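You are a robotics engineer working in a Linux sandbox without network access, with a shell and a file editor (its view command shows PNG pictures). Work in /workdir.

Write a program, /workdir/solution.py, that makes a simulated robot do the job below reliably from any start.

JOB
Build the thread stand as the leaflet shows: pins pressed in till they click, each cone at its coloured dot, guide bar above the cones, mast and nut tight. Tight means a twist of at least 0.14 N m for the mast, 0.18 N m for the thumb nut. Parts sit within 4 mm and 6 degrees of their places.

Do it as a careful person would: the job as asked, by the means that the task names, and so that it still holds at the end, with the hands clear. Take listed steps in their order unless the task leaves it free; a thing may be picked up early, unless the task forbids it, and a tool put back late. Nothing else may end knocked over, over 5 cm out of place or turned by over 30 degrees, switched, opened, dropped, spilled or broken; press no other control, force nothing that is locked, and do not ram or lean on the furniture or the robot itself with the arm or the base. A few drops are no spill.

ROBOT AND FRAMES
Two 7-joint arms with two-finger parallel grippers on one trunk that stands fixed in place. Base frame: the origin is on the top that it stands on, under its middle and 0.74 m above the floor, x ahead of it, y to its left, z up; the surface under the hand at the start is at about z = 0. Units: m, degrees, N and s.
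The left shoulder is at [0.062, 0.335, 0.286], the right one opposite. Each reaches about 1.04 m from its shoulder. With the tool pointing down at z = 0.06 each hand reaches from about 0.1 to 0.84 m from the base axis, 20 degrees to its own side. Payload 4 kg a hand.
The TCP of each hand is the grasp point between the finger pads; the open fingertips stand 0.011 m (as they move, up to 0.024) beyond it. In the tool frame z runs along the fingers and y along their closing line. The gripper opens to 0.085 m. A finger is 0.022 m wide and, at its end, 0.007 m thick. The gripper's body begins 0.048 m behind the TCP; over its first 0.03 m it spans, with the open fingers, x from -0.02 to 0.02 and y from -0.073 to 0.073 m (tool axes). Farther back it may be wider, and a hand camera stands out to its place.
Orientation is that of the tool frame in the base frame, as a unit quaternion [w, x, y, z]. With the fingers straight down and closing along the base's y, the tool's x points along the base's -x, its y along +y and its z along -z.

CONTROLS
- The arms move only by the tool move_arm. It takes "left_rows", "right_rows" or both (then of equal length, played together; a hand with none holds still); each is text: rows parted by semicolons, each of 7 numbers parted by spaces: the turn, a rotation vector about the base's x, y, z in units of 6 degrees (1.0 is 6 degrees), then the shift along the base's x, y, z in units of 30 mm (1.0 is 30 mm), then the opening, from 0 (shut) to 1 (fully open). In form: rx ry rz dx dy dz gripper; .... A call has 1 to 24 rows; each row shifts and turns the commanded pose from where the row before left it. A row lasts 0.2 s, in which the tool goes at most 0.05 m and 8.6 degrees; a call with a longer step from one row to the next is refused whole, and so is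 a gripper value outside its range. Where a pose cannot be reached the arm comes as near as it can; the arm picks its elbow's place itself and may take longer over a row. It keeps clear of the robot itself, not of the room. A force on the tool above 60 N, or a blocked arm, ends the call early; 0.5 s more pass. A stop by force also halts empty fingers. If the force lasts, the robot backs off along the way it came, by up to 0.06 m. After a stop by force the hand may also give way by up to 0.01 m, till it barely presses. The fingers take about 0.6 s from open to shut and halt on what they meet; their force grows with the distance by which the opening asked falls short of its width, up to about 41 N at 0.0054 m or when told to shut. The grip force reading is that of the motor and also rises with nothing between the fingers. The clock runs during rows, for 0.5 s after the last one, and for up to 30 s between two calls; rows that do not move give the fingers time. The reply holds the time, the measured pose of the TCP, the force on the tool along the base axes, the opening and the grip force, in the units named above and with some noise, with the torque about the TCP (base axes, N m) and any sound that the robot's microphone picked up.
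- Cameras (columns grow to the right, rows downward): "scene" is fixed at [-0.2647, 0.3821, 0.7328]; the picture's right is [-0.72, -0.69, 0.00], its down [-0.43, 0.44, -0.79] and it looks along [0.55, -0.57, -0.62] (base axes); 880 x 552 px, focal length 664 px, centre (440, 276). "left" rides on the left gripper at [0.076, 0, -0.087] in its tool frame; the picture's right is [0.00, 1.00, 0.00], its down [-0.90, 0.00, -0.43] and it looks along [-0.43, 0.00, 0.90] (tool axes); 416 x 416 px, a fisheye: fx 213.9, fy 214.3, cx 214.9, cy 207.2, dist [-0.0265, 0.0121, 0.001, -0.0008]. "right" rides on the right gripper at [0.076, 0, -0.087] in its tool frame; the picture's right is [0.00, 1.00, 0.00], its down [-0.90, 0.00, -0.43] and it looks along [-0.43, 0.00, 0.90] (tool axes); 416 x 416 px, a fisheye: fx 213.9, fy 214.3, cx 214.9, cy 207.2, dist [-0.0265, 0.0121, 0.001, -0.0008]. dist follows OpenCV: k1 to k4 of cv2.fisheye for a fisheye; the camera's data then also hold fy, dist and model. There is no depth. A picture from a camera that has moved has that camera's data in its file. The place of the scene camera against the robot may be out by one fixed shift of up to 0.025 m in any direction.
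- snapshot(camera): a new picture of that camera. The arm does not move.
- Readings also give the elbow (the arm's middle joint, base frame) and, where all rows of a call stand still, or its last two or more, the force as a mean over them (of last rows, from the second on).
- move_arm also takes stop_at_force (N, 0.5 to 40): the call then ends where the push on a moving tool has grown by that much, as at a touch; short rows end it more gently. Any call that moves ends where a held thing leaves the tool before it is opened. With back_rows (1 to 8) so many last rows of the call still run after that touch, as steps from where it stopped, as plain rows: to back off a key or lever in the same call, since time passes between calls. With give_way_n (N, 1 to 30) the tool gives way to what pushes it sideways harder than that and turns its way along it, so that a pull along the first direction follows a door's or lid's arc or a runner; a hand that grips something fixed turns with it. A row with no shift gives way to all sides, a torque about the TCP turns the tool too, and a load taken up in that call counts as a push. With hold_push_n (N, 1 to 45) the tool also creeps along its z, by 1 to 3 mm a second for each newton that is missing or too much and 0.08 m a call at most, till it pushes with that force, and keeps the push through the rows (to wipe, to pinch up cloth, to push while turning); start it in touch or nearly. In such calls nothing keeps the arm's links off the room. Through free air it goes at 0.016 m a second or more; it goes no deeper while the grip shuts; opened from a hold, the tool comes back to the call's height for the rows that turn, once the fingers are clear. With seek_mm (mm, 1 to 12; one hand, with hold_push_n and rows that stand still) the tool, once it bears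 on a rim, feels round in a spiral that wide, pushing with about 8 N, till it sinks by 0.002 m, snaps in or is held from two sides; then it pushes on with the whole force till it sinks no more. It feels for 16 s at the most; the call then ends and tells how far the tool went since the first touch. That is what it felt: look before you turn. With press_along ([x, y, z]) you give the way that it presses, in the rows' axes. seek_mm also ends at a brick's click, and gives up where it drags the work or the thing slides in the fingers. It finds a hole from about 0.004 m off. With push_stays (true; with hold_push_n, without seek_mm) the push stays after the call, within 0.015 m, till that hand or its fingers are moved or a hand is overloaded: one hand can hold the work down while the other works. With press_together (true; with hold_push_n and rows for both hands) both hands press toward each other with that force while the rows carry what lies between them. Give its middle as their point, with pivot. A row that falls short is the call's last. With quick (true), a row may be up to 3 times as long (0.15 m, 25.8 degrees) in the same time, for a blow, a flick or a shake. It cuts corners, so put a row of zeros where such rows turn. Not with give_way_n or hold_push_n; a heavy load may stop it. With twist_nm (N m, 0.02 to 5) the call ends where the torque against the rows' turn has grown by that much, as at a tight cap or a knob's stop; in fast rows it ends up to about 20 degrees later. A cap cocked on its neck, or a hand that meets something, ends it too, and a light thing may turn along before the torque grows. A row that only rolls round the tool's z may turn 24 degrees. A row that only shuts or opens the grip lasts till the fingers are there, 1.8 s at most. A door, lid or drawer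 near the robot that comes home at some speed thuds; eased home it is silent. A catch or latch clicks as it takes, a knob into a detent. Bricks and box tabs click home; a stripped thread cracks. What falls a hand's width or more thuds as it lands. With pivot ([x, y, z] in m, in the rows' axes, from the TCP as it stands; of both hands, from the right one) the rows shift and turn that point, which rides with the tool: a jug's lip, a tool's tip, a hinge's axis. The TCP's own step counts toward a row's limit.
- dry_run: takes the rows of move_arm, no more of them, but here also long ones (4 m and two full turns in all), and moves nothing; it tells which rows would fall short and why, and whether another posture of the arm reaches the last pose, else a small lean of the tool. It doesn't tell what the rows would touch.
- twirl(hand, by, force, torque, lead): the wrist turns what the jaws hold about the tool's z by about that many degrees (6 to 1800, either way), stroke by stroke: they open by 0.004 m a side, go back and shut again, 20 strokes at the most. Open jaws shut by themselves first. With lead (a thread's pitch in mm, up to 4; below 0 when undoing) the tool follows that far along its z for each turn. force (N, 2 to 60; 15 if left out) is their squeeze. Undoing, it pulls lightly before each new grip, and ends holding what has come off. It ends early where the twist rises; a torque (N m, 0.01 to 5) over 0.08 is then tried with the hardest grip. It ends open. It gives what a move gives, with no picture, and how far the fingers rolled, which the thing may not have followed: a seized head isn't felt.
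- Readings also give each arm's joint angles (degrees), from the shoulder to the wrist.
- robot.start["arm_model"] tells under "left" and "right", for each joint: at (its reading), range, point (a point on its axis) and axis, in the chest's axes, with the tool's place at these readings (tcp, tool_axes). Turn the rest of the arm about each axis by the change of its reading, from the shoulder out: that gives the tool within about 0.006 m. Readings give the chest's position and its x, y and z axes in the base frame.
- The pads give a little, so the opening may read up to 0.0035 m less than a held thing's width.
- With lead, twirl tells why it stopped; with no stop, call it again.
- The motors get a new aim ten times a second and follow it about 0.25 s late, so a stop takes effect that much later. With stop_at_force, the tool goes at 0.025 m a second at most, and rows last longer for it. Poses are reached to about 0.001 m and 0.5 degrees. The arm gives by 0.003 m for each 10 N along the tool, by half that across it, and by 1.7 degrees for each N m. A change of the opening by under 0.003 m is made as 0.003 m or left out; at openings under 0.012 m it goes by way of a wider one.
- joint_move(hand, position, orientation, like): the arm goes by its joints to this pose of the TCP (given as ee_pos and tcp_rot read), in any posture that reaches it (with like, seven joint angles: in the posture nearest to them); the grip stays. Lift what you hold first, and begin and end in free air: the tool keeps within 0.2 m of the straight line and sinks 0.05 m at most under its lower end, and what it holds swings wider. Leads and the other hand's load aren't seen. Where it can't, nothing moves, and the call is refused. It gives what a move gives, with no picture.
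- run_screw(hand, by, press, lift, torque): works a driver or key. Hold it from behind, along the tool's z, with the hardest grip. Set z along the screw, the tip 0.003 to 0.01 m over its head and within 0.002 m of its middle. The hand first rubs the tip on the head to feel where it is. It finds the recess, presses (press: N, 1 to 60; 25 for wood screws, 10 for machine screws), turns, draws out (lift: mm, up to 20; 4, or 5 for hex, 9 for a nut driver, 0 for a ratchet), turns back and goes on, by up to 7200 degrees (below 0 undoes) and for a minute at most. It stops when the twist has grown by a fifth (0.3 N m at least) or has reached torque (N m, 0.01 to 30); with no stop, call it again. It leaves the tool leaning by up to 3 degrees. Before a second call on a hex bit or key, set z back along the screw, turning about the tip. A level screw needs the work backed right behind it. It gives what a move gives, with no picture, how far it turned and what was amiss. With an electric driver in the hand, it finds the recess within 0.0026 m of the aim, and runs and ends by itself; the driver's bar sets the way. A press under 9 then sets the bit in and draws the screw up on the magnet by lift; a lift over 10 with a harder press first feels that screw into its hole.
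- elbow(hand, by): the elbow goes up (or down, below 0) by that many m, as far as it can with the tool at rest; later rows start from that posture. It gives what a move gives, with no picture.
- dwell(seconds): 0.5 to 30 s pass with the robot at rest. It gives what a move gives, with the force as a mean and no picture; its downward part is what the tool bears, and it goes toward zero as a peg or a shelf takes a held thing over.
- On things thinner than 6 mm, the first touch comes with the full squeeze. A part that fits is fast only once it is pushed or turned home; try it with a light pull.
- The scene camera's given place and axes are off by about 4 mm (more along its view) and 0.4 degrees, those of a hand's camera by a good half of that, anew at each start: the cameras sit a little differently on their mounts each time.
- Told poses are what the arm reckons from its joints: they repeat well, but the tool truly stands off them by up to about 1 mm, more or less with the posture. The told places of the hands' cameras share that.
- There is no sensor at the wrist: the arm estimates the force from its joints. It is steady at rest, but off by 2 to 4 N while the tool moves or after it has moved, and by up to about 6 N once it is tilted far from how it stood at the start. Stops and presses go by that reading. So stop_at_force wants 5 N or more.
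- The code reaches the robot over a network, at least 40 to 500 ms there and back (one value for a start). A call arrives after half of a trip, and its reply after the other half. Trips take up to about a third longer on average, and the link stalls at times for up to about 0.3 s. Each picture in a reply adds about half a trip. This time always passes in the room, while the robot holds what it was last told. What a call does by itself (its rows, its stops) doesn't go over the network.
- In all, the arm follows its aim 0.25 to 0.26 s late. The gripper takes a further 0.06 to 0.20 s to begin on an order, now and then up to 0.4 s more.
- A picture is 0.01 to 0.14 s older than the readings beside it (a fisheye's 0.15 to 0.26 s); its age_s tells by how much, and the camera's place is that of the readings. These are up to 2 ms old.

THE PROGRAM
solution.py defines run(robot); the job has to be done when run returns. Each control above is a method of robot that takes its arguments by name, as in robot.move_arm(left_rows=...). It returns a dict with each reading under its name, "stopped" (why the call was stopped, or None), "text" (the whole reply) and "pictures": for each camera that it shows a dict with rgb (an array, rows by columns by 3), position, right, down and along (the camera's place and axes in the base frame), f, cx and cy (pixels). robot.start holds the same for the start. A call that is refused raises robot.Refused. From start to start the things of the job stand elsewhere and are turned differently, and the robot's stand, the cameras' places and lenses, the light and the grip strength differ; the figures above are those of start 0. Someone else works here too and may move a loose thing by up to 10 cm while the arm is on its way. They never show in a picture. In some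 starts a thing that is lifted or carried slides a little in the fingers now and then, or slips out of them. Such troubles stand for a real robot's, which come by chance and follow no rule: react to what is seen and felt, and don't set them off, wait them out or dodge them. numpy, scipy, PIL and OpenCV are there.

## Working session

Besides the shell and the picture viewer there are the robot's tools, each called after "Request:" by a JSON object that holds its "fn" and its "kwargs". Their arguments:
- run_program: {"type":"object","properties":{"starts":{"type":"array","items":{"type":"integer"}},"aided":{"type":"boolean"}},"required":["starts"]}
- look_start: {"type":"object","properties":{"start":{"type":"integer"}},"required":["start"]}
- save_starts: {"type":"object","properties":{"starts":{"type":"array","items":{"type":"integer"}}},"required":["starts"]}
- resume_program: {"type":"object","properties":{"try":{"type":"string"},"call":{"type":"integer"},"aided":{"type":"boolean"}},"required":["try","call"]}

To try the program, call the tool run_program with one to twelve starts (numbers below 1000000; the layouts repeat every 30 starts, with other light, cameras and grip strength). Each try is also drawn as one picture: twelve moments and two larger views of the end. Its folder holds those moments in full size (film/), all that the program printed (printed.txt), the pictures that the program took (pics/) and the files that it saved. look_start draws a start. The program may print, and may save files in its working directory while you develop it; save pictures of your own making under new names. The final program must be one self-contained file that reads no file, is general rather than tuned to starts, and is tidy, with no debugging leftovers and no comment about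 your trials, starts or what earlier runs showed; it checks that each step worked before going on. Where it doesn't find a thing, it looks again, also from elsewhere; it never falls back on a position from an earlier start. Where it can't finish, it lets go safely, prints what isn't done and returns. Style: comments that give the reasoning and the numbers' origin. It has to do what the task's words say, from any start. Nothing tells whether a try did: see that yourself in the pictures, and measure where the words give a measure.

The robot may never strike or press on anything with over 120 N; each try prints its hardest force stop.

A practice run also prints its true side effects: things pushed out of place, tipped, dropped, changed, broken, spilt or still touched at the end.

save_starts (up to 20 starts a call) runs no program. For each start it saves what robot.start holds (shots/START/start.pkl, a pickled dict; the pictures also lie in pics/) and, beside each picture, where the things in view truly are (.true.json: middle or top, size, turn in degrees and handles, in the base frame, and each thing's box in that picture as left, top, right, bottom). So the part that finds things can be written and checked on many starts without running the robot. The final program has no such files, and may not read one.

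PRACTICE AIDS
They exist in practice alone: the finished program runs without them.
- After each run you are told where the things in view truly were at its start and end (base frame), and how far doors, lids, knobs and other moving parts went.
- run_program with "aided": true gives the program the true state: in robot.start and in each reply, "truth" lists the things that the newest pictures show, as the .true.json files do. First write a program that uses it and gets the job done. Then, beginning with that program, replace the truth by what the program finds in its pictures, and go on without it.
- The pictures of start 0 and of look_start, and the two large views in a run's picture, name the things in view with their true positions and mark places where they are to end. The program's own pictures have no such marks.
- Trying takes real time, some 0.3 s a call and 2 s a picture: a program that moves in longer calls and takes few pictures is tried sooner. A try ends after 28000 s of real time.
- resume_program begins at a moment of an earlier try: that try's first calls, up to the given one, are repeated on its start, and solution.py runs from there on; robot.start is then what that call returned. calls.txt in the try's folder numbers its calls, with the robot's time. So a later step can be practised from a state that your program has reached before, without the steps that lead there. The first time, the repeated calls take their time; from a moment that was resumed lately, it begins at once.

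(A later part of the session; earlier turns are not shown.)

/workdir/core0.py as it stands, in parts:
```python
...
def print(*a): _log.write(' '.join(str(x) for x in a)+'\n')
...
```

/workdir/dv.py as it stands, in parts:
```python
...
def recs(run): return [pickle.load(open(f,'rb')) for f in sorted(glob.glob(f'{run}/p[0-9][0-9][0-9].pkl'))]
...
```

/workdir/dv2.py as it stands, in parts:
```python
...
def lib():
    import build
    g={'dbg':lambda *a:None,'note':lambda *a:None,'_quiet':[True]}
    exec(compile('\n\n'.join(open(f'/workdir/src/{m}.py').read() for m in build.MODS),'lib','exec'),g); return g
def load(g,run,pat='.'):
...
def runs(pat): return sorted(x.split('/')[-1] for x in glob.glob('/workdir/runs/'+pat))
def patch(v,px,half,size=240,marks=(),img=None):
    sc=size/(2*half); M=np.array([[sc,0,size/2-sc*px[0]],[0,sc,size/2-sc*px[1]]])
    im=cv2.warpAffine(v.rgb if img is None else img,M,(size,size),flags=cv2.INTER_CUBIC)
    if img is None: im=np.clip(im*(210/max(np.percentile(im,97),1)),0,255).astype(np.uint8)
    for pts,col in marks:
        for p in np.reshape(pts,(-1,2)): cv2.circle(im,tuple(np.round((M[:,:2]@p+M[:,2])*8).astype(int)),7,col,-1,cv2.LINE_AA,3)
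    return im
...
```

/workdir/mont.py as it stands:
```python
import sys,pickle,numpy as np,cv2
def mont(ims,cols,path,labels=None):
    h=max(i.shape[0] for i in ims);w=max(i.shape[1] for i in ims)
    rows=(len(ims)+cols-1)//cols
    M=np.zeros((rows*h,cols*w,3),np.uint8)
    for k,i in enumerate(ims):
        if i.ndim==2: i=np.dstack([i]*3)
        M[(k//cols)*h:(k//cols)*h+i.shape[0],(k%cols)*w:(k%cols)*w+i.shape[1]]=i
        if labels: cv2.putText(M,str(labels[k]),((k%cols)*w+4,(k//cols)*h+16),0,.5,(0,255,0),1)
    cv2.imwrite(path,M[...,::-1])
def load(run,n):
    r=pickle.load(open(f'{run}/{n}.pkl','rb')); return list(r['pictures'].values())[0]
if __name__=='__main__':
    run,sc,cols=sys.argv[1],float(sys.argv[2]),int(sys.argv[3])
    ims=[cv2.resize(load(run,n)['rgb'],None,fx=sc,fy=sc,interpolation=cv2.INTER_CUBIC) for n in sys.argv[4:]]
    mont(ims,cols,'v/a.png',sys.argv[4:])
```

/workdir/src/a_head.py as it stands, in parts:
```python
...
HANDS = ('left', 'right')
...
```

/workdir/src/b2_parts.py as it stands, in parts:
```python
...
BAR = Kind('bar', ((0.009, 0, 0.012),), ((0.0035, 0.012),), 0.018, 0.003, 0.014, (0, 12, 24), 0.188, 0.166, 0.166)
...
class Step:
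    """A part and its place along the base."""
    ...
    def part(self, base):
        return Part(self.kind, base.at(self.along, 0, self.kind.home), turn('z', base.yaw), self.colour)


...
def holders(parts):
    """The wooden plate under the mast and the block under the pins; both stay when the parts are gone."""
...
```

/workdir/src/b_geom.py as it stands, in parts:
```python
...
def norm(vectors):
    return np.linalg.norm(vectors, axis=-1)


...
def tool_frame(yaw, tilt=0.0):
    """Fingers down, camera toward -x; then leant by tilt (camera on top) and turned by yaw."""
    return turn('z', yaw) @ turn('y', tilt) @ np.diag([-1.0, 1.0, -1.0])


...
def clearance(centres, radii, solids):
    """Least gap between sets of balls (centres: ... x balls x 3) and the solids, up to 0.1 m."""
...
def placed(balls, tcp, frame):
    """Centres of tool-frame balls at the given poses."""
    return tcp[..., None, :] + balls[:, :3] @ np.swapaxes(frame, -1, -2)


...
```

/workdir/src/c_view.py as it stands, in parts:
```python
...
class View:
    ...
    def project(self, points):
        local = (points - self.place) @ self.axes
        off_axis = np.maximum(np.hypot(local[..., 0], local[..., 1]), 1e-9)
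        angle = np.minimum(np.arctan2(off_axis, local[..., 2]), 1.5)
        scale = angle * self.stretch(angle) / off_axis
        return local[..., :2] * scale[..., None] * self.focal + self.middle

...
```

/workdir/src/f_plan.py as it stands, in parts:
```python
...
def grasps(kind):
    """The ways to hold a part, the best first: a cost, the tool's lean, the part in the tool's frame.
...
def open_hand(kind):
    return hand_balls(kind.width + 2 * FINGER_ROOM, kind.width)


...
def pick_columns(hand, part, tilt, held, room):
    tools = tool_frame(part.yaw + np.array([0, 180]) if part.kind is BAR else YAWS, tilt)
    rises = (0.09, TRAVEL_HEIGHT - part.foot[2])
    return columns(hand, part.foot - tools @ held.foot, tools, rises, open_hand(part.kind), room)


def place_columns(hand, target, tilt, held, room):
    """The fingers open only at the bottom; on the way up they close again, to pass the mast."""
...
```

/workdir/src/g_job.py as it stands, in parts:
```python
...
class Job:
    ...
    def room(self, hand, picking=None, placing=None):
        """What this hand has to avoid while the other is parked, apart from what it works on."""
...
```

Request:
{"fn": "run_program", "kwargs": {"starts": [36,37,39,40,41,42,44,46], "aided": true}}

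```text
start 36: the program crashed; ended at 304 s after 159 calls; force stops 0; side effects: none; picture: runs/018_start36/film.png
truly, at the start (base frame, m): thread stand base middle [0.292, -0.185, 0.015], turned -88.0 degrees; cone seat middle [0.235, 0.048, 0.007], turned 65.0 degrees; thread cone middle [0.427, -0.633, 0.031], turned 131.0 degrees; spool cap middle [0.226, 0.117, 0.008], turned -49.0 degrees; cone seat middle [0.168, -0.239, 0.007], turned 146.0 degrees; thread cone middle [0.187, -0.373, 0.031], turned -162.0 degrees; spool cap middle [0.098, -0.068, 0.008], turned -94.0 degrees; cone seat middle [0.145, 0.09, 0.007], turned 13.0 degrees; thread cone middle [0.394, -0.461, 0.031], turned -7.0 degrees; spool cap middle [0.337, 0.058, 0.008], turned 39.0 degrees; cone seat middle [0.454, 0.114, 0.007], turned 55.0 degrees; thread cone middle [0.247, -0.489, 0.031], turned 156.0 degrees; spool cap middle [0.388, -0.073, 0.008], turned -119.0 degrees; guide bar middle [0.377, -0.274, 0.006], turned -89.0 degrees; mast middle [0.444, -0.328, 0.098], turned -178.0 degrees; spool pin middle [0.475, -0.093, 0.053], turned -179.0 degrees
truly, at the end (base frame, m): thread stand base middle [0.292, -0.185, 0.015], turned -88.0 degrees; cone seat middle [0.235, 0.048, 0.007], turned 65.0 degrees; thread cone middle [0.427, -0.633, 0.031], turned 131.0 degrees; spool cap middle [0.226, 0.117, 0.008], turned -49.0 degrees; cone seat middle [0.168, -0.239, 0.007], turned 146.0 degrees; thread cone middle [0.314, -0.362, 0.018], turned -70.0 degrees; spool cap middle [0.098, -0.068, 0.008], turned -94.0 degrees; cone seat middle [0.145, 0.09, 0.007], turned 13.0 degrees; thread cone middle [0.394, -0.461, 0.031], turned -7.0 degrees; spool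 cap middle [0.337, 0.058, 0.008], turned 39.0 degrees; cone seat middle [0.454, 0.114, 0.007], turned 55.0 degrees; thread cone middle [0.247, -0.489, 0.031], turned 156.0 degrees; spool cap middle [0.388, -0.073, 0.008], turned -119.0 degrees; guide bar middle [0.377, -0.274, 0.006], turned -89.0 degrees; mast middle [0.446, -0.329, 0.098], turned -163.0 degrees; spool pin middle [0.474, -0.093, 0.053], turned -149.0 degrees
Traceback (most recent call last):
  File "solution.py", line 1751, in run
    job.pick(part, held, column)
    ~~~~~~~~^^^^^^^^^^^^^^^^^^^^
  File "solution.py", line 1480, in pick
    self.withdraw(arm, step=0.02)
    ~~~~~~~~~~~~~^^^^^^^^^^^^^^^^
  File "solution.py", line 1317, in withdraw
    arm.go([*arm.aim[:2], arm.ceiling], step=step)
    ~~~~~~^^^^^^^^^^^^^^^^^^^^^^^^^^^^^^^^^^^^^^^^
  File "solution.py", line 1013, in go
    if not self.glide(tcp, tool, step):
           ~~~~~~~~~~^^^^^^^^^^^^^^^^^
  File "solution.py", line 1003, in glide
    self.play(rows[first:first + MOST_ROWS], **options)
    ~~~~~~~~~^^^^^^^^^^^^^^^^^^^^^^^^^^^^^^^^^^^^^^^^^^
  File "solution.py", line 995, in play
    self.call('move_arm', **{self.name + '_rows': ';'.join(rows)}, **options)
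    ~~~~~~~~~^^^^^^^^^^^^^^^^^^^^^^^^^^^^^^^^^^^^^^^^^^^^^^^^^^^^^^^^^^^^^^^^
  File "solution.py", line 982, in call
    raise Dropped('the part slipped out of the fingers')
<run_path>.Dropped: the part slipped out of the fingers

During handling of the above exception, another exception occurred:

Traceback (most recent call last):
  File "solution.py", line 1761, in run
    job.withdraw(arm)
    ~~~~~~~~~~~~^^^^^
  File "solution.py", line 1317, in withdraw
    arm.go([*arm.aim[:2], arm.ceiling], step=step)
    ~~~~~~^^^^^^^^^^^^^^^^^^^^^^^^^^^^^^^^^^^^^^^^
  File "solution.py", line 1013, in go
    if not self.glide(tcp, tool, step):
           ~~~~~~~~~~^^^^^^^^^^^^^^^^^
  File "solution.py", line 1003, in glide
    self.play(rows[first:first + MOST_ROWS], **options)
    ~~~~~~~~~^^^^^^^^^^^^^^^^^^^^^^^^^^^^^^^^^^^^^^^^^^
  File "solution.py", line 995, in play
    self.call('move_arm', **{self.name + '_rows': ';'.join(rows)}, **options)
    ~~~~~~~~~^^^^^^^^^^^^^^^^^^^^^^^^^^^^^^^^^^^^^^^^^^^^^^^^^^^^^^^^^^^^^^^^
  File "solution.py", line 982, in call
    raise Dropped('the part slipped out of the fingers')
<run_path>.Dropped: the part slipped out of the fingers

start 37: the program ran to its end; ended at 640 s after 346 calls; force stops 0; side effects: none; picture: runs/018_start37/film.png
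truly, at the start (base frame, m): thread stand base middle [0.178, 0.008, 0.015], turned -94.0 degrees; cone seat middle [0.157, 0.257, 0.007], turned -27.0 degrees; thread cone middle [0.31, -0.412, 0.031], turned -23.0 degrees; spool cap middle [0.289, -0.05, 0.008], turned 96.0 degrees; cone seat middle [0.443, 0.286, 0.007], turned 54.0 degrees; thread cone middle [0.314, -0.16, 0.031], turned 77.0 degrees; spool cap middle [0.182, 0.319, 0.008], turned -179.0 degrees; cone seat middle [0.318, 0.142, 0.007], turned -27.0 degrees; thread cone middle [0.317, -0.252, 0.031], turned 176.0 degrees; spool cap middle [0.457, 0.186, 0.008], turned -96.0 degrees; cone seat middle [0.369, 0.311, 0.007], turned 4.0 degrees; thread cone middle [0.196, -0.25, 0.031], turned -69.0 degrees; spool cap middle [0.251, 0.229, 0.008], turned 130.0 degrees; guide bar middle [0.373, -0.055, 0.006], turned 89.0 degrees; mast middle [0.451, -0.173, 0.098], turned -176.0 degrees; spool pin middle [0.443, 0.099, 0.053], turned 176.0 degrees
truly, at the end (base frame, m): thread stand base middle [0.178, 0.008, 0.015], turned -94.0 degrees; cone seat middle [0.157, 0.257, 0.007], turned -27.0 degrees; thread cone middle [0.31, -0.412, 0.031], turned -23.0 degrees; spool cap middle [0.312, -0.139, 0.008], turned 150.0 degrees; cone seat middle [0.443, 0.286, 0.007], turned 54.0 degrees; thread cone middle [0.347, -0.158, 0.018], turned 1.0 degrees; spool cap middle [0.182, 0.319, 0.008], turned -179.0 degrees; cone seat middle [0.291, 0.131, 0.007], turned -141.0 degrees; thread cone middle [0.243, -0.072, 0.018], turned -9.0 degrees; spool cap middle [0.477, 0.046, 0.011], turned -122.0 degrees; cone seat middle [0.369, 0.311, 0.007], turned 4.0 degrees; thread cone middle [0.196, -0.25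, 0.031], turned -69.0 degrees; spool cap middle [0.252, 0.229, 0.008], turned 119.0 degrees; guide bar middle [0.376, -0.056, 0.006], turned 91.0 degrees; mast middle [0.451, -0.173, 0.098], turned 156.0 degrees; spool pin middle [0.416, 0.081, 0.053], turned 165.0 degrees

start 39: the program ran to its end; ended at 729 s after 362 calls; force stops 0; side effects: ts bar was dropped, not set down; ts nut was dropped, not set down; ts mast was dropped, not set down; picture: runs/018_start39/film.png
truly, at the start (base frame, m): thread stand base middle [0.297, -0.188, 0.015], turned -89.0 degrees; cone seat middle [0.113, 0.106, 0.007], turned -146.0 degrees; thread cone middle [0.368, -0.486, 0.031], turned 91.0 degrees; spool cap middle [0.101, -0.025, 0.008], turned -144.0 degrees; cone seat middle [0.237, 0.092, 0.007], turned -103.0 degrees; thread cone middle [0.303, -0.387, 0.031], turned -88.0 degrees; spool cap middle [0.421, 0.043, 0.008], turned -139.0 degrees; cone seat middle [0.264, 0.016, 0.007], turned -154.0 degrees; thread cone middle [0.434, -0.443, 0.031], turned -118.0 degrees; spool cap middle [0.189, -0.271, 0.008], turned -149.0 degrees; cone seat middle [0.196, -0.146, 0.007], turned 25.0 degrees; thread cone middle [0.183, -0.5, 0.031], turned -53.0 degrees; spool cap middle [0.319, 0.126, 0.008], turned 53.0 degrees; guide bar middle [0.382, -0.27, 0.006], turned -90.0 degrees; mast middle [0.459, -0.325, 0.098], turned -179.0 degrees; spool pin middle [0.453, -0.083, 0.053], turned 174.0 degrees
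truly, at the end (base frame, m): thread stand base middle [0.297, -0.188, 0.015], turned -89.0 degrees; cone seat middle [0.113, 0.106, 0.007], turned -146.0 degrees; thread cone middle [0.369, -0.488, 0.031], turned 91.0 degrees; spool cap middle [0.101, -0.025, 0.008], turned -144.0 degrees; cone seat middle [0.237, 0.092, 0.007], turned -103.0 degrees; thread cone middle [0.347, -0.42, 0.018], turned 102.0 degrees; spool cap middle [0.425, 0.054, 0.008], turned -154.0 degrees; cone seat middle [0.264, 0.016, 0.007], turned -154.0 degrees; thread cone middle [0.454, -0.614, 0.018], turned -176.0 degrees; spool cap middle [0.106, -0.283, 0.008], turned -102.0 degrees; cone seat middle [0.217, -0.137, 0.007], turned 13.0 degrees; thread cone middle [0.183, -0.5, 0.031], turned -53.0 degrees; spool cap middle [0.329, 0.122, 0.011], turned 132.0 degrees; guide bar middle [0.382, -0.269, 0.006], turned -90.0 degrees; mast middle [0.38, -0.439, 0.011], turned -54.0 degrees; spool pin middle [0.454, -0.083, 0.053], turned 174.0 degrees

start 40: the program ran to its end; ended at 648 s after 336 calls; force stops 0; side effects: none; picture: runs/018_start40/film.png
truly, at the start (base frame, m): thread stand base middle [0.245, -0.135, 0.015], turned -90.0 degrees; cone seat middle [0.182, 0.079, 0.007], turned -97.0 degrees; thread cone middle [0.199, -0.523, 0.031], turned 57.0 degrees; spool cap middle [0.316, 0.179, 0.008], turned 155.0 degrees; cone seat middle [0.112, 0.026, 0.007], turned 174.0 degrees; thread cone middle [0.144, -0.297, 0.031], turned -107.0 degrees; spool cap middle [0.256, 0.058, 0.008], turned -176.0 degrees; cone seat middle [0.062, 0.129, 0.007], turned -175.0 degrees; thread cone middle [0.334, -0.423, 0.031], turned 9.0 degrees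; spool cap middle [0.326, 0.007, 0.008], turned -178.0 degrees; cone seat middle [0.24, 0.181, 0.007], turned 141.0 degrees; thread cone middle [0.104, -0.433, 0.031], turned -57.0 degrees; spool cap middle [0.118, -0.073, 0.008], turned 123.0 degrees; guide bar middle [0.334, -0.24, 0.006], turned -90.0 degrees; mast middle [0.408, -0.256, 0.098], turned 171.0 degrees; spool pin middle [0.429, 0.012, 0.053], turned 171.0 degrees
truly, at the end (base frame, m): thread stand base middle [0.245, -0.135, 0.015], turned -90.0 degrees; cone seat middle [0.182, 0.079, 0.007], turned -97.0 degrees; thread cone middle [0.199, -0.523, 0.031], turned 57.0 degrees; spool cap middle [0.316, 0.179, 0.008], turned 155.0 degrees; cone seat middle [0.112, 0.026, 0.007], turned 174.0 degrees; spool cap middle [0.294, 0.086, 0.008], turned 173.0 degrees; cone seat middle [0.062, 0.129, 0.007], turned -175.0 degrees; thread cone middle [0.275, -0.391, 0.018], turned -176.0 degrees; spool cap middle [0.324, 0.009, 0.008], turned -161.0 degrees; cone seat middle [0.249, 0.192, 0.007], turned 151.0 degrees; spool cap middle [0.118, -0.073, 0.008], turned 101.0 degrees; guide bar middle [0.336, -0.24, 0.006], turned -89.0 degrees; mast middle [0.408, -0.256, 0.098], turned -164.0 degrees; spool pin middle [0.431, 0.009, 0.053], turned -172.0 degrees; spool pin middle [0.421, -0.037, 0.053], turned 171.0 degrees; spool pin middle [0.414, -0.087, 0.053], turned 171.0 degrees

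start 41: the program ran to its end; ended at 657 s after 346 calls; force stops 0; side effects: none; picture: runs/018_start41/film.png
truly, at the start (base frame, m): thread stand base middle [0.24, -0.036, 0.015], turned -87.0 degrees; cone seat middle [0.103, -0.001, 0.007], turned -82.0 degrees; thread cone middle [0.285, -0.455, 0.031], turned 48.0 degrees; spool cap middle [0.405, 0.2, 0.008], turned 142.0 degrees; cone seat middle [0.179, 0.278, 0.007], turned 5.0 degrees; thread cone middle [0.23, -0.267, 0.031], turned 136.0 degrees; spool cap middle [0.22, 0.213, 0.008], turned -77.0 degrees; cone seat middle [0.016, 0.227, 0.007], turned 131.0 degrees; thread cone middle [0.416, -0.344, 0.031], turned 75.0 degrees; spool cap middle [0.096, 0.151, 0.008], turned 127.0 degrees; cone seat middle [0.329, 0.225, 0.007], turned 170.0 degrees; thread cone middle [0.313, -0.344, 0.031], turned -53.0 degrees; spool cap middle [0.346, 0.054, 0.008], turned -65.0 degrees; guide bar middle [0.344, -0.142, 0.006], turned -90.0 degrees; mast middle [0.413, -0.186, 0.098], turned -179.0 degrees; spool pin middle [0.429, 0.05, 0.053], turned 177.0 degrees
truly, at the end (base frame, m): thread stand base middle [0.24, -0.036, 0.015], turned -87.0 degrees; cone seat middle [0.103, -0.001, 0.007], turned -82.0 degrees; thread cone middle [0.285, -0.455, 0.031], turned 48.0 degrees; spool cap middle [0.405, 0.2, 0.008], turned 138.0 degrees; cone seat middle [0.179, 0.278, 0.007], turned 5.0 degrees; thread cone middle [0.228, -0.36, 0.018], turned -177.0 degrees; spool cap middle [0.22, 0.213, 0.008], turned -77.0 degrees; cone seat middle [0.016, 0.227, 0.007], turned 131.0 degrees; thread cone middle [0.416, -0.344, 0.031], turned 57.0 degrees; spool cap middle [0.096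, 0.15, 0.008], turned 112.0 degrees; cone seat middle [0.387, 0.237, 0.007], turned 27.0 degrees; thread cone middle [0.313, -0.344, 0.031], turned -53.0 degrees; spool cap middle [0.355, 0.055, 0.008], turned -73.0 degrees; guide bar middle [0.344, -0.141, 0.006], turned -90.0 degrees; mast middle [0.414, -0.185, 0.098], turned -160.0 degrees; spool pin middle [0.429, 0.05, 0.053], turned -171.0 degrees

start 42: the program ran to its end; ended at 737 s after 379 calls; force stops 0; side effects: none; picture: runs/018_start42/film.png
truly, at the start (base frame, m): thread stand base middle [0.269, -0.185, 0.015], turned -89.0 degrees; cone seat middle [0.126, 0.006, 0.007], turned -94.0 degrees; thread cone middle [0.25, -0.54, 0.031], turned 74.0 degrees; spool cap middle [0.163, -0.146, 0.008], turned 134.0 degrees; cone seat middle [0.159, 0.091, 0.007], turned 49.0 degrees; thread cone middle [0.155, -0.385, 0.031], turned 127.0 degrees; spool cap middle [0.228, 0.04, 0.008], turned 1.0 degrees; cone seat middle [0.304, 0.069, 0.007], turned 180.0 degrees; thread cone middle [0.437, -0.441, 0.031], turned 2.0 degrees; spool cap middle [0.401, -0.164, 0.008], turned 170.0 degrees; cone seat middle [0.429, 0.102, 0.007], turned -67.0 degrees; thread cone middle [0.417, -0.509, 0.031], turned 118.0 degrees; spool cap middle [0.093, -0.153, 0.008], turned 38.0 degrees; guide bar middle [0.35, -0.262, 0.006], turned -92.0 degrees; mast middle [0.455, -0.338, 0.098], turned -176.0 degrees; spool pin middle [0.481, -0.083, 0.053], turned 175.0 degrees
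truly, at the end (base frame, m): thread stand base middle [0.269, -0.185, 0.015], turned -89.0 degrees; cone seat middle [0.126, 0.006, 0.007], turned -94.0 degrees; thread cone middle [0.25, -0.54, 0.031], turned 74.0 degrees; spool cap middle [0.132, -0.183, 0.008], turned 167.0 degrees; cone seat middle [0.159, 0.091, 0.007], turned 49.0 degrees; thread cone middle [0.107, -0.536, 0.018], turned -148.0 degrees; spool cap middle [0.209, -0.037, 0.011], turned 18.0 degrees; cone seat middle [0.304, 0.069, 0.007], turned 180.0 degrees; thread cone middle [0.487, -0.54, 0.018], turned 164.0 degrees; spool cap middle [0.409, -0.16, 0.011], turned 127.0 degrees; cone seat middle [0.424, 0.104, 0.007], turned -115.0 degrees; thread cone middle [0.441, -0.513, 0.031], turned 132.0 degrees; spool cap middle [0.093, -0.153, 0.008], turned 38.0 degrees; guide bar middle [0.347, -0.26, 0.006], turned -93.0 degrees; mast middle [0.403, -0.478, 0.011], turned 160.0 degrees; spool pin middle [0.481, -0.083, 0.053], turned 164.0 degrees

start 44: the program ran to its end; ended at 606 s after 313 calls; force stops 0; side effects: none; picture: runs/018_start44/film.png
truly, at the start (base frame, m): thread stand base middle [0.295, -0.185, 0.015], turned -90.0 degrees; cone seat middle [0.152, -0.09, 0.007], turned -94.0 degrees; thread cone middle [0.441, -0.548, 0.031], turned -57.0 degrees; spool cap middle [0.105, 0.068, 0.008], turned -131.0 degrees; cone seat middle [0.244, 0.106, 0.007], turned 23.0 degrees; thread cone middle [0.169, -0.327, 0.031], turned 130.0 degrees; spool cap middle [0.099, 0.134, 0.008], turned 92.0 degrees; cone seat middle [0.075, -0.08, 0.007], turned -53.0 degrees; thread cone middle [0.271, -0.421, 0.031], turned 1.0 degrees; spool cap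 middle [0.421, 0.043, 0.008], turned 64.0 degrees; cone seat middle [0.226, 0.019, 0.007], turned 95.0 degrees; thread cone middle [0.436, -0.397, 0.031], turned 114.0 degrees; spool cap middle [0.163, -0.235, 0.008], turned -35.0 degrees; guide bar middle [0.382, -0.27, 0.006], turned -90.0 degrees; mast middle [0.467, -0.297, 0.098], turned -174.0 degrees; spool pin middle [0.47, -0.062, 0.053], turned 169.0 degrees
truly, at the end (base frame, m):

start 46: the program ran to its end; ended at 540 s after 300 calls; force stops 0; side effects: none; picture: runs/018_start46/film.png
truly, at the start (base frame, m): thread stand base middle [0.26, -0.131, 0.015], turned -92.0 degrees; cone seat middle [0.425, 0.116, 0.007], turned -68.0 degrees; thread cone middle [0.287, -0.519, 0.031], turned -96.0 degrees; spool cap middle [0.344, 0.097, 0.008], turned 5.0 degrees; cone seat middle [0.099, -0.099, 0.007], turned 89.0 degrees; thread cone middle [0.217, -0.327, 0.031], turned -90.0 degrees; spool cap middle [0.259, 0.127, 0.008], turned 23.0 degrees; cone seat middle [0.089, 0.192, 0.007], turned 160.0 degrees; thread cone middle [0.281, -0.434, 0.031], turned -178.0 degrees; spool cap middle [0.186, 0.124, 0.008], turned 152.0 degrees; cone seat middle [0.167, -0.014, 0.007], turned 99.0 degrees; thread cone middle [0.185, -0.436, 0.031], turned -96.0 degrees; spool cap middle [0.147, -0.292, 0.008], turned 87.0 degrees; guide bar middle [0.332, -0.22, 0.006], turned -90.0 degrees; mast middle [0.396, -0.31, 0.098], turned -172.0 degrees; spool pin middle [0.389, -0.058, 0.053], turned -170.0 degrees
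truly, at the end (base frame, m):
```

```bash
cd /workdir && tail -7 runs/018_start36/log.txt | cut -c1-420; for s in 37 39 40 41 42 44 46; do echo "== $s"; grep -E "^(TROUBLE|drop from|=====)" runs/018_start$s/log.txt | tr '\n' ' ' | sed 's/===== /\n/g' | sed 's/drop from \[.* \([0-9.]*\) *\]/ \1/' | tr '\n' ';' | cut -c1-700; echo; grep -E "^thing" runs/018_start$s/log.txt | awk '$NF>5' | tr '\n' ';'; echo; done
```

```text
  #154 move_arm {left_rows: 1x[0.00000 0.00000 0.00000 0.00000 0.00000 0.00000 0.00000]} | t=298.5 p=[0.1901, -0.3705, 0.0558] F=[0.0, -1.3, 0.6] w=0.0372 g=22.6 J=[68.7, 64.7, -2.8, 49.3, -23.4, 61.2, -95.1] stop=None []
width cone 37.2
  #156 snap p034 left grip cone real=316
  #157 move_arm {left_rows: 4x[0.00000 0.00000 0.00000 0.00000 0.00000 0.25000 0.00000]} | t=301.8 p=[0.1903, -0.3706, 0.086] F=[0.9, -1.6, -0.7] w=0.0353 g=2.2 J=[68.8, 62.6, -2.5, 48.2, -23.0, 64.2, -96.5] stop=None []
  #158 move_arm {left_rows: 9x[0.00000 0.00000 0.00000 0.00000 0.00000 0.66642 0.00000]} | t=302.6 p=[0.1905, -0.371, 0.0907] F=[0.0, -0.2, 0.0] w=0.0225 g=22.9 J=[68.7, 62.6, -2.5, 47.3, -23.0, 65.2, -96.8] stop=stopped in row 1 (left hand): the held thing left the tool; the commanded pose is now the measured one []
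TROUBLE the part slipped out of the fingers
  #159 move_arm {left_rows: 5x[0.00000 0.00000 0.00000 0.00000 0.00000 1.16576 0.00000]} | t=304.3 p=[0.1905, -0.3707, 0.2469] F=[0.3, -1.1, 0.5] w=0.0 g=17.8 J=[69.3, 57.6, -1.3, 29.1, -21.9, 86.7, -105.9] stop=stopped in row 5 (left hand): the held thing left the tool; the commanded pose is now the measured one []
== 37
;mast  0.1998 ;pin at socket 2  0.2065 ;pin at socket 3  0.1648 ;yellow cone at socket 2 TROUBLE the part slipped out of the fingers ;green cone at socket 3  0.1624 ;cap at socket 2   ;cap at socket 3   ;cap at socket 1   ;seat at socket 2  0.1893 ;nut TROUBLE the nut is no longer where it was ;bar  0.1932 

thing thread cone [0.347, -0.158, 0.018] 1.0 95;thing cone seat [0.291, 0.131, 0.007] -141.0 180;thing thread cone [0.243, -0.072, 0.018] -9.0 95;thing spool cap [0.477, 0.046, 0.011] -122.0 117;
== 39
;mast  0.1783 ;pin at socket 2  0.2039 ;pin at socket 3  0.1969 ;yellow cone at socket 2   ;green cone at socket 3  0.2017 ;cap at socket 2  0.1824 ;cap at socket 3  0.1975 ;cap at socket 1  0.1994 ;seat at socket 2  0.1885 ;nut  0.1972 ;bar  0.1777 

thing thread cone [0.347, -0.42, 0.018] 102.0 95;thing thread cone [0.454, -0.614, 0.018] -176.0 95;thing spool cap [0.329, 0.122, 0.011] 132.0 117;thing mast [0.38, -0.439, 0.011] -54.0 88;
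== 40
;mast  0.1706 ;pin at socket 2  0.2174 ;pin at socket 3  0.1965 ;yellow cone at socket 2  0.1655 ;green cone at socket 3 TROUBLE the part slipped out of the fingers ;cap at socket 2  0.1896 ;cap at socket 3  0.2185 ;cap at socket 1  0.1713 ;seat at socket 2  0.2063 ;nut  0.2072 ;bar  0.1968 

thing thread cone [0.102, -0.486, 0.018] -35.0 95;thing thread cone [0.275, -0.391, 0.018] -176.0 95;
== 41
;mast  0.2104 ;pin at socket 2  0.1888 ;pin at socket 3  0.1621 ;yellow cone at socket 2  0.2136 ;green cone at socket 3  0.1897 ;cap at socket 2  0.2041 ;cap at socket 3  0.1908 ;cap at socket 1   ;seat at socket 2  0.2123 ;nut  0.1989 ;bar  0.1655 

thing thread cone [0.228, -0.36, 0.018] -177.0 95;thing cone seat [0.387, 0.237, 0.007] 27.0 180;thing mast [0.414, -0.185, 0.098] -160.0 6;
== 42
;mast  0.1913 ;pin at socket 2  0.1945 ;pin at socket 3  0.2122 ;yellow cone at socket 2  0.1999 ;green cone at socket 3   ;cap at socket 2  0.1677 ;cap at socket 3  0.1654 ;cap at socket 1  0.2092 ;seat at socket 2  0.1684 ;nut  0.1622 ;bar  0.2094 

thing spool cap [0.132, -0.183, 0.008] 167.0 180;thing thread cone [0.107, -0.536, 0.018] -148.0 95;thing spool cap [0.209, -0.037, 0.011] 18.0 117;thing thread cone [0.487, -0.54, 0.018] 164.0 95;thing spool cap [0.409, -0.16, 0.011] 127.0 117;thing mast [0.403, -0.478, 0.011] 160.0 88;
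== 44
;mast  0.2159 ;pin at socket 2  0.1769 ;pin at socket 3  0.1791 ;yellow cone at socket 2  0.1834 ;green cone at socket 3   ;cap at socket 2  0.2006 ;cap at socket 3  0.2021 ;cap at socket 1   ;seat at socket 2  0.1998 ;nut  0.2099 ;bar  0.2018 


== 46
;mast  0.2178 ;pin at socket 2  0.1775 ;pin at socket 3  0.1609 ;yellow cone at socket 2 TROUBLE the part slipped out of the fingers ;green cone at socket 3  0.2088 ;cap at socket 2  0.1953 ;cap at socket 3  0.1848 ;cap at socket 1  0.1936 ;seat at socket 2  0.2002 ;nut  0.1987 ;bar TROUBLE the bar is no longer where it was 
```

```bash
cd /workdir && for r in 018_start36 018_start37 018_start40 018_start46 017_start5 017_start23; do echo "== $r"; grep -B5 -A3 "left the tool" runs/$r/log.txt | grep -E "^  #|width" | sed -E 's/0\.00000 0\.00000 0\.00000 0\.00000 0\.00000 //; s/J=\[[^]]*\]//; s/; the commanded pose.*//; s/move_arm//' | cut -c1-210 | head -16; done; tail -3 runs/018_start44/log.txt | cut -c1-200; grep -c . runs/018_start44/printed.txt
```

```text
== 018_start36
  #153  {left_rows: 13x[-0.13333 0.56471], stop_at_force: 6} | t=296.7 p=[0.19, -0.3704, 0.055] F=[0.2, -1.1, 0.8] w=0.0487 g=0.1  stop=None []
  #154  {left_rows: 1x[0.00000 0.00000]} | t=298.5 p=[0.1901, -0.3705, 0.0558] F=[0.0, -1.3, 0.6] w=0.0372 g=22.6  stop=None []
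width cone 37.2
  #156 snap p034 left grip cone real=316
  #157  {left_rows: 4x[0.25000 0.00000]} | t=301.8 p=[0.1903, -0.3706, 0.086] F=[0.9, -1.6, -0.7] w=0.0353 g=2.2  stop=None []
  #158  {left_rows: 9x[0.66642 0.00000]} | t=302.6 p=[0.1905, -0.371, 0.0907] F=[0.0, -0.2, 0.0] w=0.0225 g=22.9  stop=stopped in row 1 (left hand): the held thing left the tool
  #159  {left_rows: 5x[1.16576 0.00000]} | t=304.3 p=[0.1905, -0.3707, 0.2469] F=[0.3, -1.1, 0.5] w=0.0 g=17.8  stop=stopped in row 5 (left hand): the held thing left the tool
== 018_start37
  #154  {right_rows: 13x[-0.13333 0.56471], stop_at_force: 6} | t=273.8 p=[0.3155, -0.1606, 0.0543] F=[-2.2, -0.3, 0.6] w=0.0483 g=0.0  stop=None []
  #155  {right_rows: 1x[0.00000 0.00000]} | t=275.4 p=[0.3155, -0.1605, 0.0554] F=[-2.5, -0.3, -0.1] w=0.0357 g=42.6  stop=None []
width cone 35.7
  #157 snap p034 right grip cone real=307
  #158  {right_rows: 4x[0.25000 0.00000]} | t=278.1 p=[0.3154, -0.1609, 0.0855] F=[-1.2, -0.3, -1.5] w=0.0357 g=42.4  stop=None []
  #159  {right_rows: 8x[0.60171 0.00000]} | t=279.4 p=[0.3148, -0.1605, 0.1581] F=[-1.3, -0.5, -0.2] w=0.0 g=20.2  stop=stopped in row 5 (right hand): the held thing left the tool
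  #160  {right_rows: 2x[1.18749 0.00000]} | t=280.4 p=[0.3149, -0.1608, 0.23] F=[-0.9, -0.1, -0.9] w=0.0 g=32.6  stop=None []
== 018_start40
  #171  {right_rows: 13x[-0.13333 0.56471], stop_at_force: 6} | t=323.2 p=[0.3353, -0.4206, 0.056] F=[1.9, 0.3, -0.3] w=0.0484 g=0.0  stop=None []
  #172  {right_rows: 1x[0.00000 0.00000]} | t=325.1 p=[0.3352, -0.4206, 0.0561] F=[1.7, 0.3, -0.2] w=0.0364 g=26.5  stop=None []
width cone 36.4
  #174 snap p037 right grip cone real=341
  #175  {right_rows: 4x[0.25000 0.00000]} | t=328.3 p=[0.3356, -0.4198, 0.086] F=[1.4, -0.4, -1.8] w=0.0364 g=27.1  stop=None []
  #176  {right_rows: 8x[0.63003 0.00000]} | t=330.1 p=[0.3355, -0.4203, 0.1896] F=[2.5, -1.3, -1.7] w=0.0064 g=2.8  stop=stopped in row 6 (right hand): the held thing left the tool
  #177  {right_rows: 2x[0.78732 0.00000]} | t=331.2 p=[0.3358, -0.4203, 0.2377] F=[0.8, -1.1, -1.2] w=0.0 g=19.5  stop=None []
== 018_start46
  #153  {left_rows: 13x[-0.13333 0.56471], stop_at_force: 6} | t=280.2 p=[0.218, -0.326, 0.0549] F=[0.0, 2.4, 2.4] w=0.0485 g=0.1  stop=None []
  #154  {left_rows: 1x[0.00000 0.00000]} | t=281.9 p=[0.2181, -0.3259, 0.0549] F=[0.0, 2.6, 1.6] w=0.0355 g=39.9  stop=None []
width cone 35.5
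  #156 snap p034 left grip cone real=312
  #157  {left_rows: 4x[0.25000 0.00000]} | t=284.9 p=[0.2173, -0.3257, 0.0849] F=[1.8, 2.0, -0.7] w=0.0355 g=39.6  stop=None []
  #158  {left_rows: 9x[0.60073 0.00000]} | t=286.2 p=[0.2176, -0.3263, 0.1537] F=[2.0, 3.2, 0.7] w=0.0 g=29.6  stop=stopped in row 4 (left hand): the held thing left the tool
  #159  {left_rows: 3x[1.03820 0.00000]} | t=287.5 p=[0.2172, -0.3262, 0.2477] F=[0.3, 3.2, 1.4] w=0.0 g=30.6  stop=None []
== 017_start5
  #743  {left_rows: 8x[-0.12292 0.31765], stop_at_force: 6} | t=1258.8 p=[0.1515, -0.2142, 0.0331] F=[-0.6, 0.1, 0.2] w=0.0274 g=0.1  stop=None []
  #744  {left_rows: 1x[0.00000 0.00000]} | t=1259.9 p=[0.1514, -0.2143, 0.0334] F=[-0.6, 0.0, 0.6] w=0.0178 g=44.0  stop=None []
width cap 17.8
  #746 snap p141 left grip cap real=1431
  #747  {left_rows: 4x[0.25000 0.00000]} | t=1262.8 p=[0.1506, -0.2146, 0.0632] F=[-0.6, -1.8, -0.8] w=0.0178 g=43.2  stop=None []
  #748  {left_rows: 10x[0.63333 0.00000]} | t=1265.3 p=[0.1506, -0.2146, 0.2396] F=[0.7, 0.2, -1.7] w=0.0 g=31.4  stop=stopped in row 10 (left hand): the held thing left the tool
  #750 snap p142 right trouble real=1437
  #752 snap p143 left trouble real=1438
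  #866  {left_rows: 8x[-0.12083 0.32941], stop_at_force: 6} | t=1498.1 p=[0.3824, -0.2587, 0.0281] F=[-0.2, -1.0, 0.2] w=0.0285 g=0.0  stop=None []
  #867  {left_rows: 1x[0.00000 0.00000]} | t=1499.4 p=[0.3824, -0.2587, 0.0278] F=[-0.4, -1.0, 0.1] w=0.0181 g=43.9  stop=None []
width bar 18.1
  #869 snap p173 left grip bar real=1685
  #870  {left_rows: 4x[0.25000 0.00000]} | t=1502.3 p=[0.3827, -0.2592, 0.0578] F=[0.3, -0.7, -1.7] w=0.0181 g=43.9  stop=None []
  #871  {left_rows: 10x[0.63333 0.00000]} | t=1504.7 p=[0.3828, -0.2589, 0.2088] F=[0.5, -0.8, -1.5] w=0.0 g=31.0  stop=stopped in row 9 (left hand): the held thing left the tool
  #873 snap p174 right trouble real=1694
  #875 snap p175 left trouble real=1696
== 017_start23
  #434  {right_rows: 8x[-0.12500 0.67059], stop_at_force: 6} | t=780.9 p=[0.1382, 0.1392, 0.0267] F=[-0.6, -1.1, -1.5] w=0.0568 g=0.1  stop=None []
  #435  {right_rows: 1x[0.00000 0.00000]} | t=782.4 p=[0.1382, 0.139, 0.0267] F=[-0.7, -1.1, -1.3] w=0.0479 g=22.9  stop=None []
width seat 47.9
  #437 snap p086 right grip seat real=907
  #438  {right_rows: 4x[0.25000 0.00000]} | t=785.1 p=[0.1383, 0.1391, 0.0569] F=[-1.3, -0.7, -2.4] w=0.0479 g=22.9  stop=None []
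  #439  {right_rows: 10x[0.63333 0.00000]} | t=787.7 p=[0.138, 0.1391, 0.2474] F=[-0.7, -1.2, -1.8] w=0.0364 g=2.3  stop=stopped in row 10 (right hand): the held thing left the tool
  #441 snap p087 right trouble real=912
  #443 snap p088 left trouble real=913
  #310 snap p063 left survey real=606
  #311 joint_move {hand: left, position: [0.2199, 0.3344, 0.313], orientation: [0.0, 0.866, 0.5, 0.0], like: [-1.6, -20.8, 0.0, 121.2, 0.0, 79.6, -58.4]} | t=604.1 p=[0.2197, 0.3347, 0.3131] F=[-0.1, 
  #313 snap p064 left survey real=611
0
```

```bash
cd /workdir && cat > /tmp/t9.py <<'E'
import sys; sys.path.insert(0,'/workdir')
from dv2 import *
g=lib(); ims=[];lab=[]
for run in runs('018_*'):
    for v in load(g,run,'^inspect'):
        w=v.tag.split(); c=np.array([float(w[1]),float(w[2]),.012])
        if w[3] in sys.argv[1:]:
            half={'mast':120,'cone':60}.get(w[3],35)
            ims.append(patch(v,v.project(c),half,160 if w[3]!='mast' else 320)); lab.append(f'{run[9:]} p{v.k} {np.linalg.norm(v.place-c):.2f}')
print(len(ims)); mont(ims,9 if 'mast' not in sys.argv else 3,'v/a.png',lab)
E
python3 /tmp/t9.py cap cone && cp v/a.png v/b.png && python3 /tmp/t9.py mast
```

```text
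55
6
```

View /workdir/v/b.png

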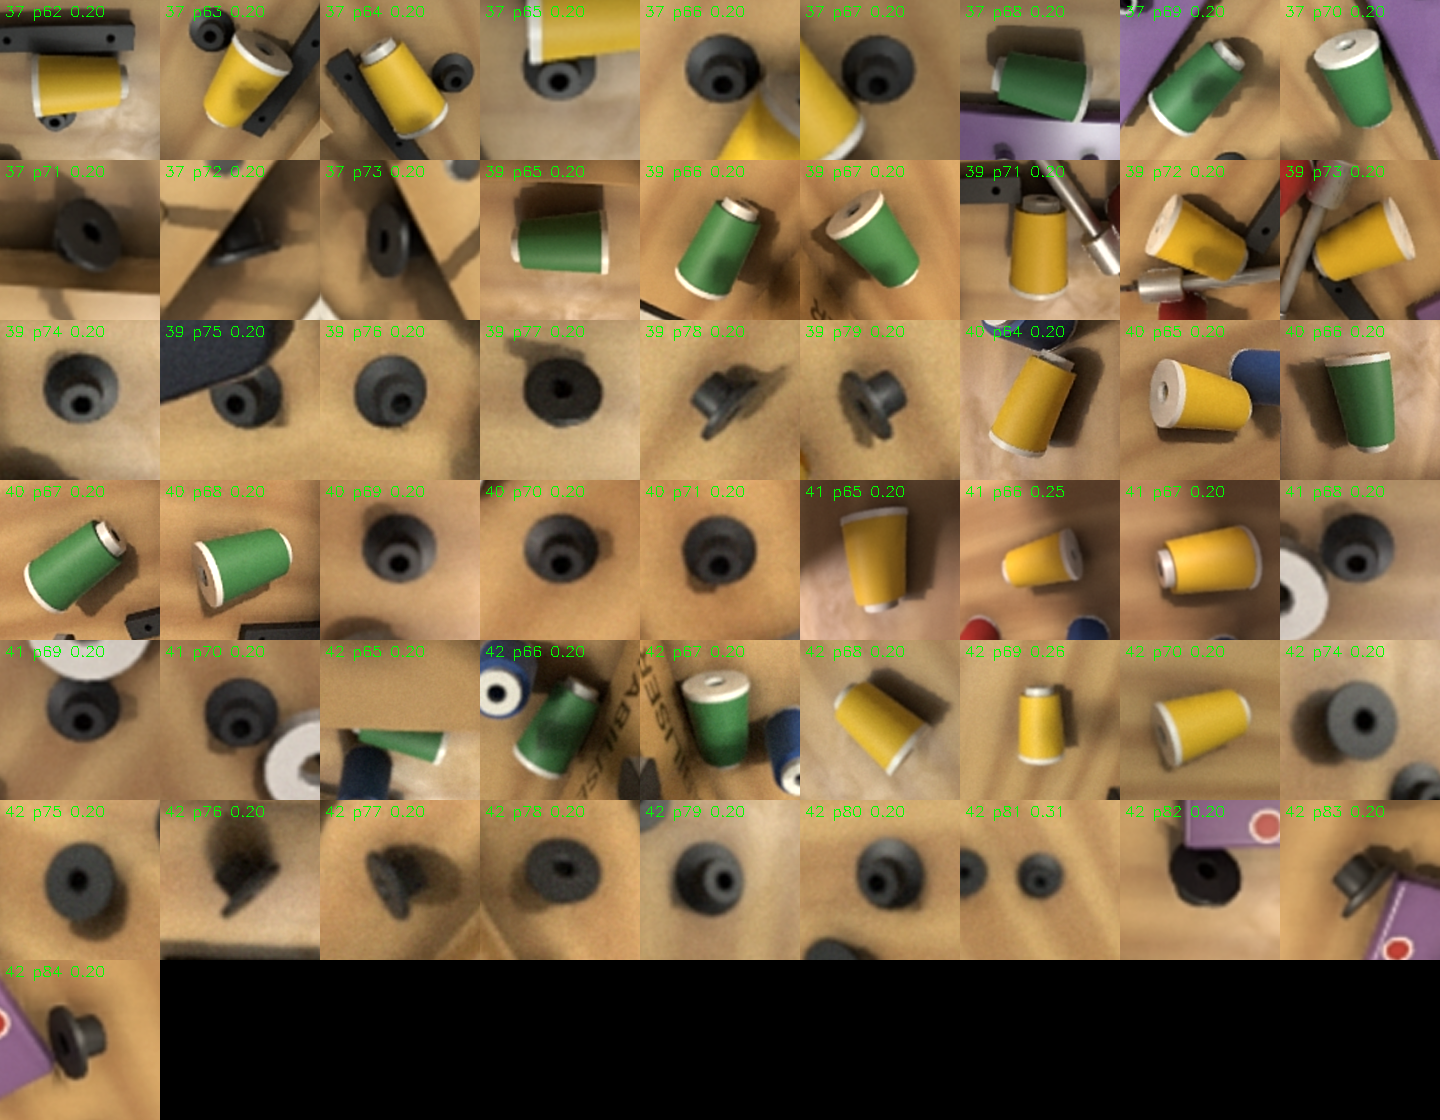

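View /workdir/v/a.png

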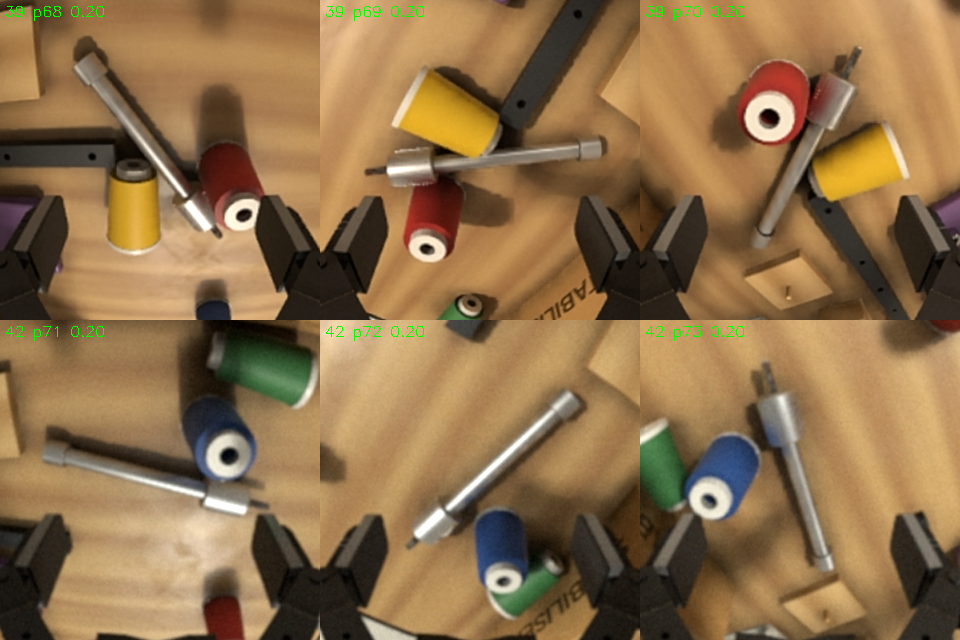

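```bash
cd /workdir && cat > /tmp/t9.py <<'E'
import sys; sys.path.insert(0,'/workdir')
from dv2 import *
g=lib(); globals().update({k:v for k,v in g.items() if not k.startswith('__')})
V=load(g,'017_start23'); v=V[-1]
job=Job.__new__(Job); job.base=v.base; job.done=v.done; job.loose=v.loose; job.leaflet=v.leaflet
first=[x for x in V if x.loose][0]; job.holders=holders(first.loose)
bar=[p for p in job.loose if p.kind is BAR][0]; print(bar.foot,bar.yaw,job.base,[ (h.centre.round(3),h.half) for h in job.holders])
step=Step(BAR)
for (c,tilt,held),hand in itertools.product(grasps(BAR),HANDS):
    pl=place_columns(hand,step.part(job.base),tilt,held,job.room(hand,placing=step)); pk=pick_columns(hand,bar,tilt,held,job.room(hand,picking=bar))
    tools=tool_frame(bar.yaw+np.array([0,180]),tilt); b=open_hand(BAR); cen=placed(b,bar.foot-tools@held.foot,tools)
    gaps=[(round(float(clearance(cen,b[:,3],[s]).max()),4),s.centre.round(2).tolist()) for s in job.room(hand,picking=bar).firm]
    print(round(c),tilt,hand,len(pl),len(pk),min(gaps))
for k,r in enumerate(dv.recs('runs/018_start37')):
    for t in r['truth'] or []:
        if t['name']=='spool pin' and t['centre']!=globals().get('last'): last=t['centre']; print(k,r['tag'],t['centre'],t['yaw'],t['tilt'])
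E
python3 /tmp/t9.py
```

```text
[ 0.374 -0.31   0.   ] 90.0 Base(middle=array([ 0.31006916, -0.18693939,  0.        ]), yaw=np.float64(-89.75079020775655)) [(array([ 0.444, -0.318,  0.006]), (0.04, np.float64(0.006))), (array([ 0.438, -0.163,  0.   ]), (np.float64(0.103), 0.022, 0.025))]
0 0 left 22 0 (-0.0088, [0.31, -0.31, 0.1])
0 0 right 8 0 (-0.0088, [0.31, -0.31, 0.1])
6 12 left 22 0 (-0.0033, [0.31, -0.19, 0.01])
6 12 right 22 0 (-0.0033, [0.31, -0.19, 0.01])
12 24 left 11 0 (-0.0031, [0.31, -0.19, 0.01])
12 24 right 13 0 (-0.0031, [0.31, -0.19, 0.01])
21 0 left 22 0 (-0.0038, [0.31, -0.19, 0.01])
21 0 right 13 0 (-0.0038, [0.31, -0.19, 0.01])
27 12 left 18 0 (-0.0032, [0.31, -0.19, 0.01])
27 12 right 19 0 (-0.0032, [0.31, -0.19, 0.01])
33 24 left 11 0 (-0.0027, [0.31, -0.19, 0.01])
33 24 right 16 0 (-0.0027, [0.31, -0.19, 0.01])
21 0 left 22 0 (-0.0038, [0.31, -0.19, 0.01])
21 0 right 13 0 (-0.0038, [0.31, -0.19, 0.01])
27 12 left 21 0 (-0.0091, [0.31, -0.31, 0.1])
27 12 right 14 0 (-0.0091, [0.31, -0.31, 0.1])
33 24 left 11 0 (-0.0065, [0.31, -0.31, 0.09])
33 24 right 14 0 (-0.0065, [0.31, -0.31, 0.09])
0 survey [0.443, 0.099, 0.053] 176.0 0
74 inspect 0.291 0.131 seat [0.41, 0.133, 0.053] -169.0 4
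```

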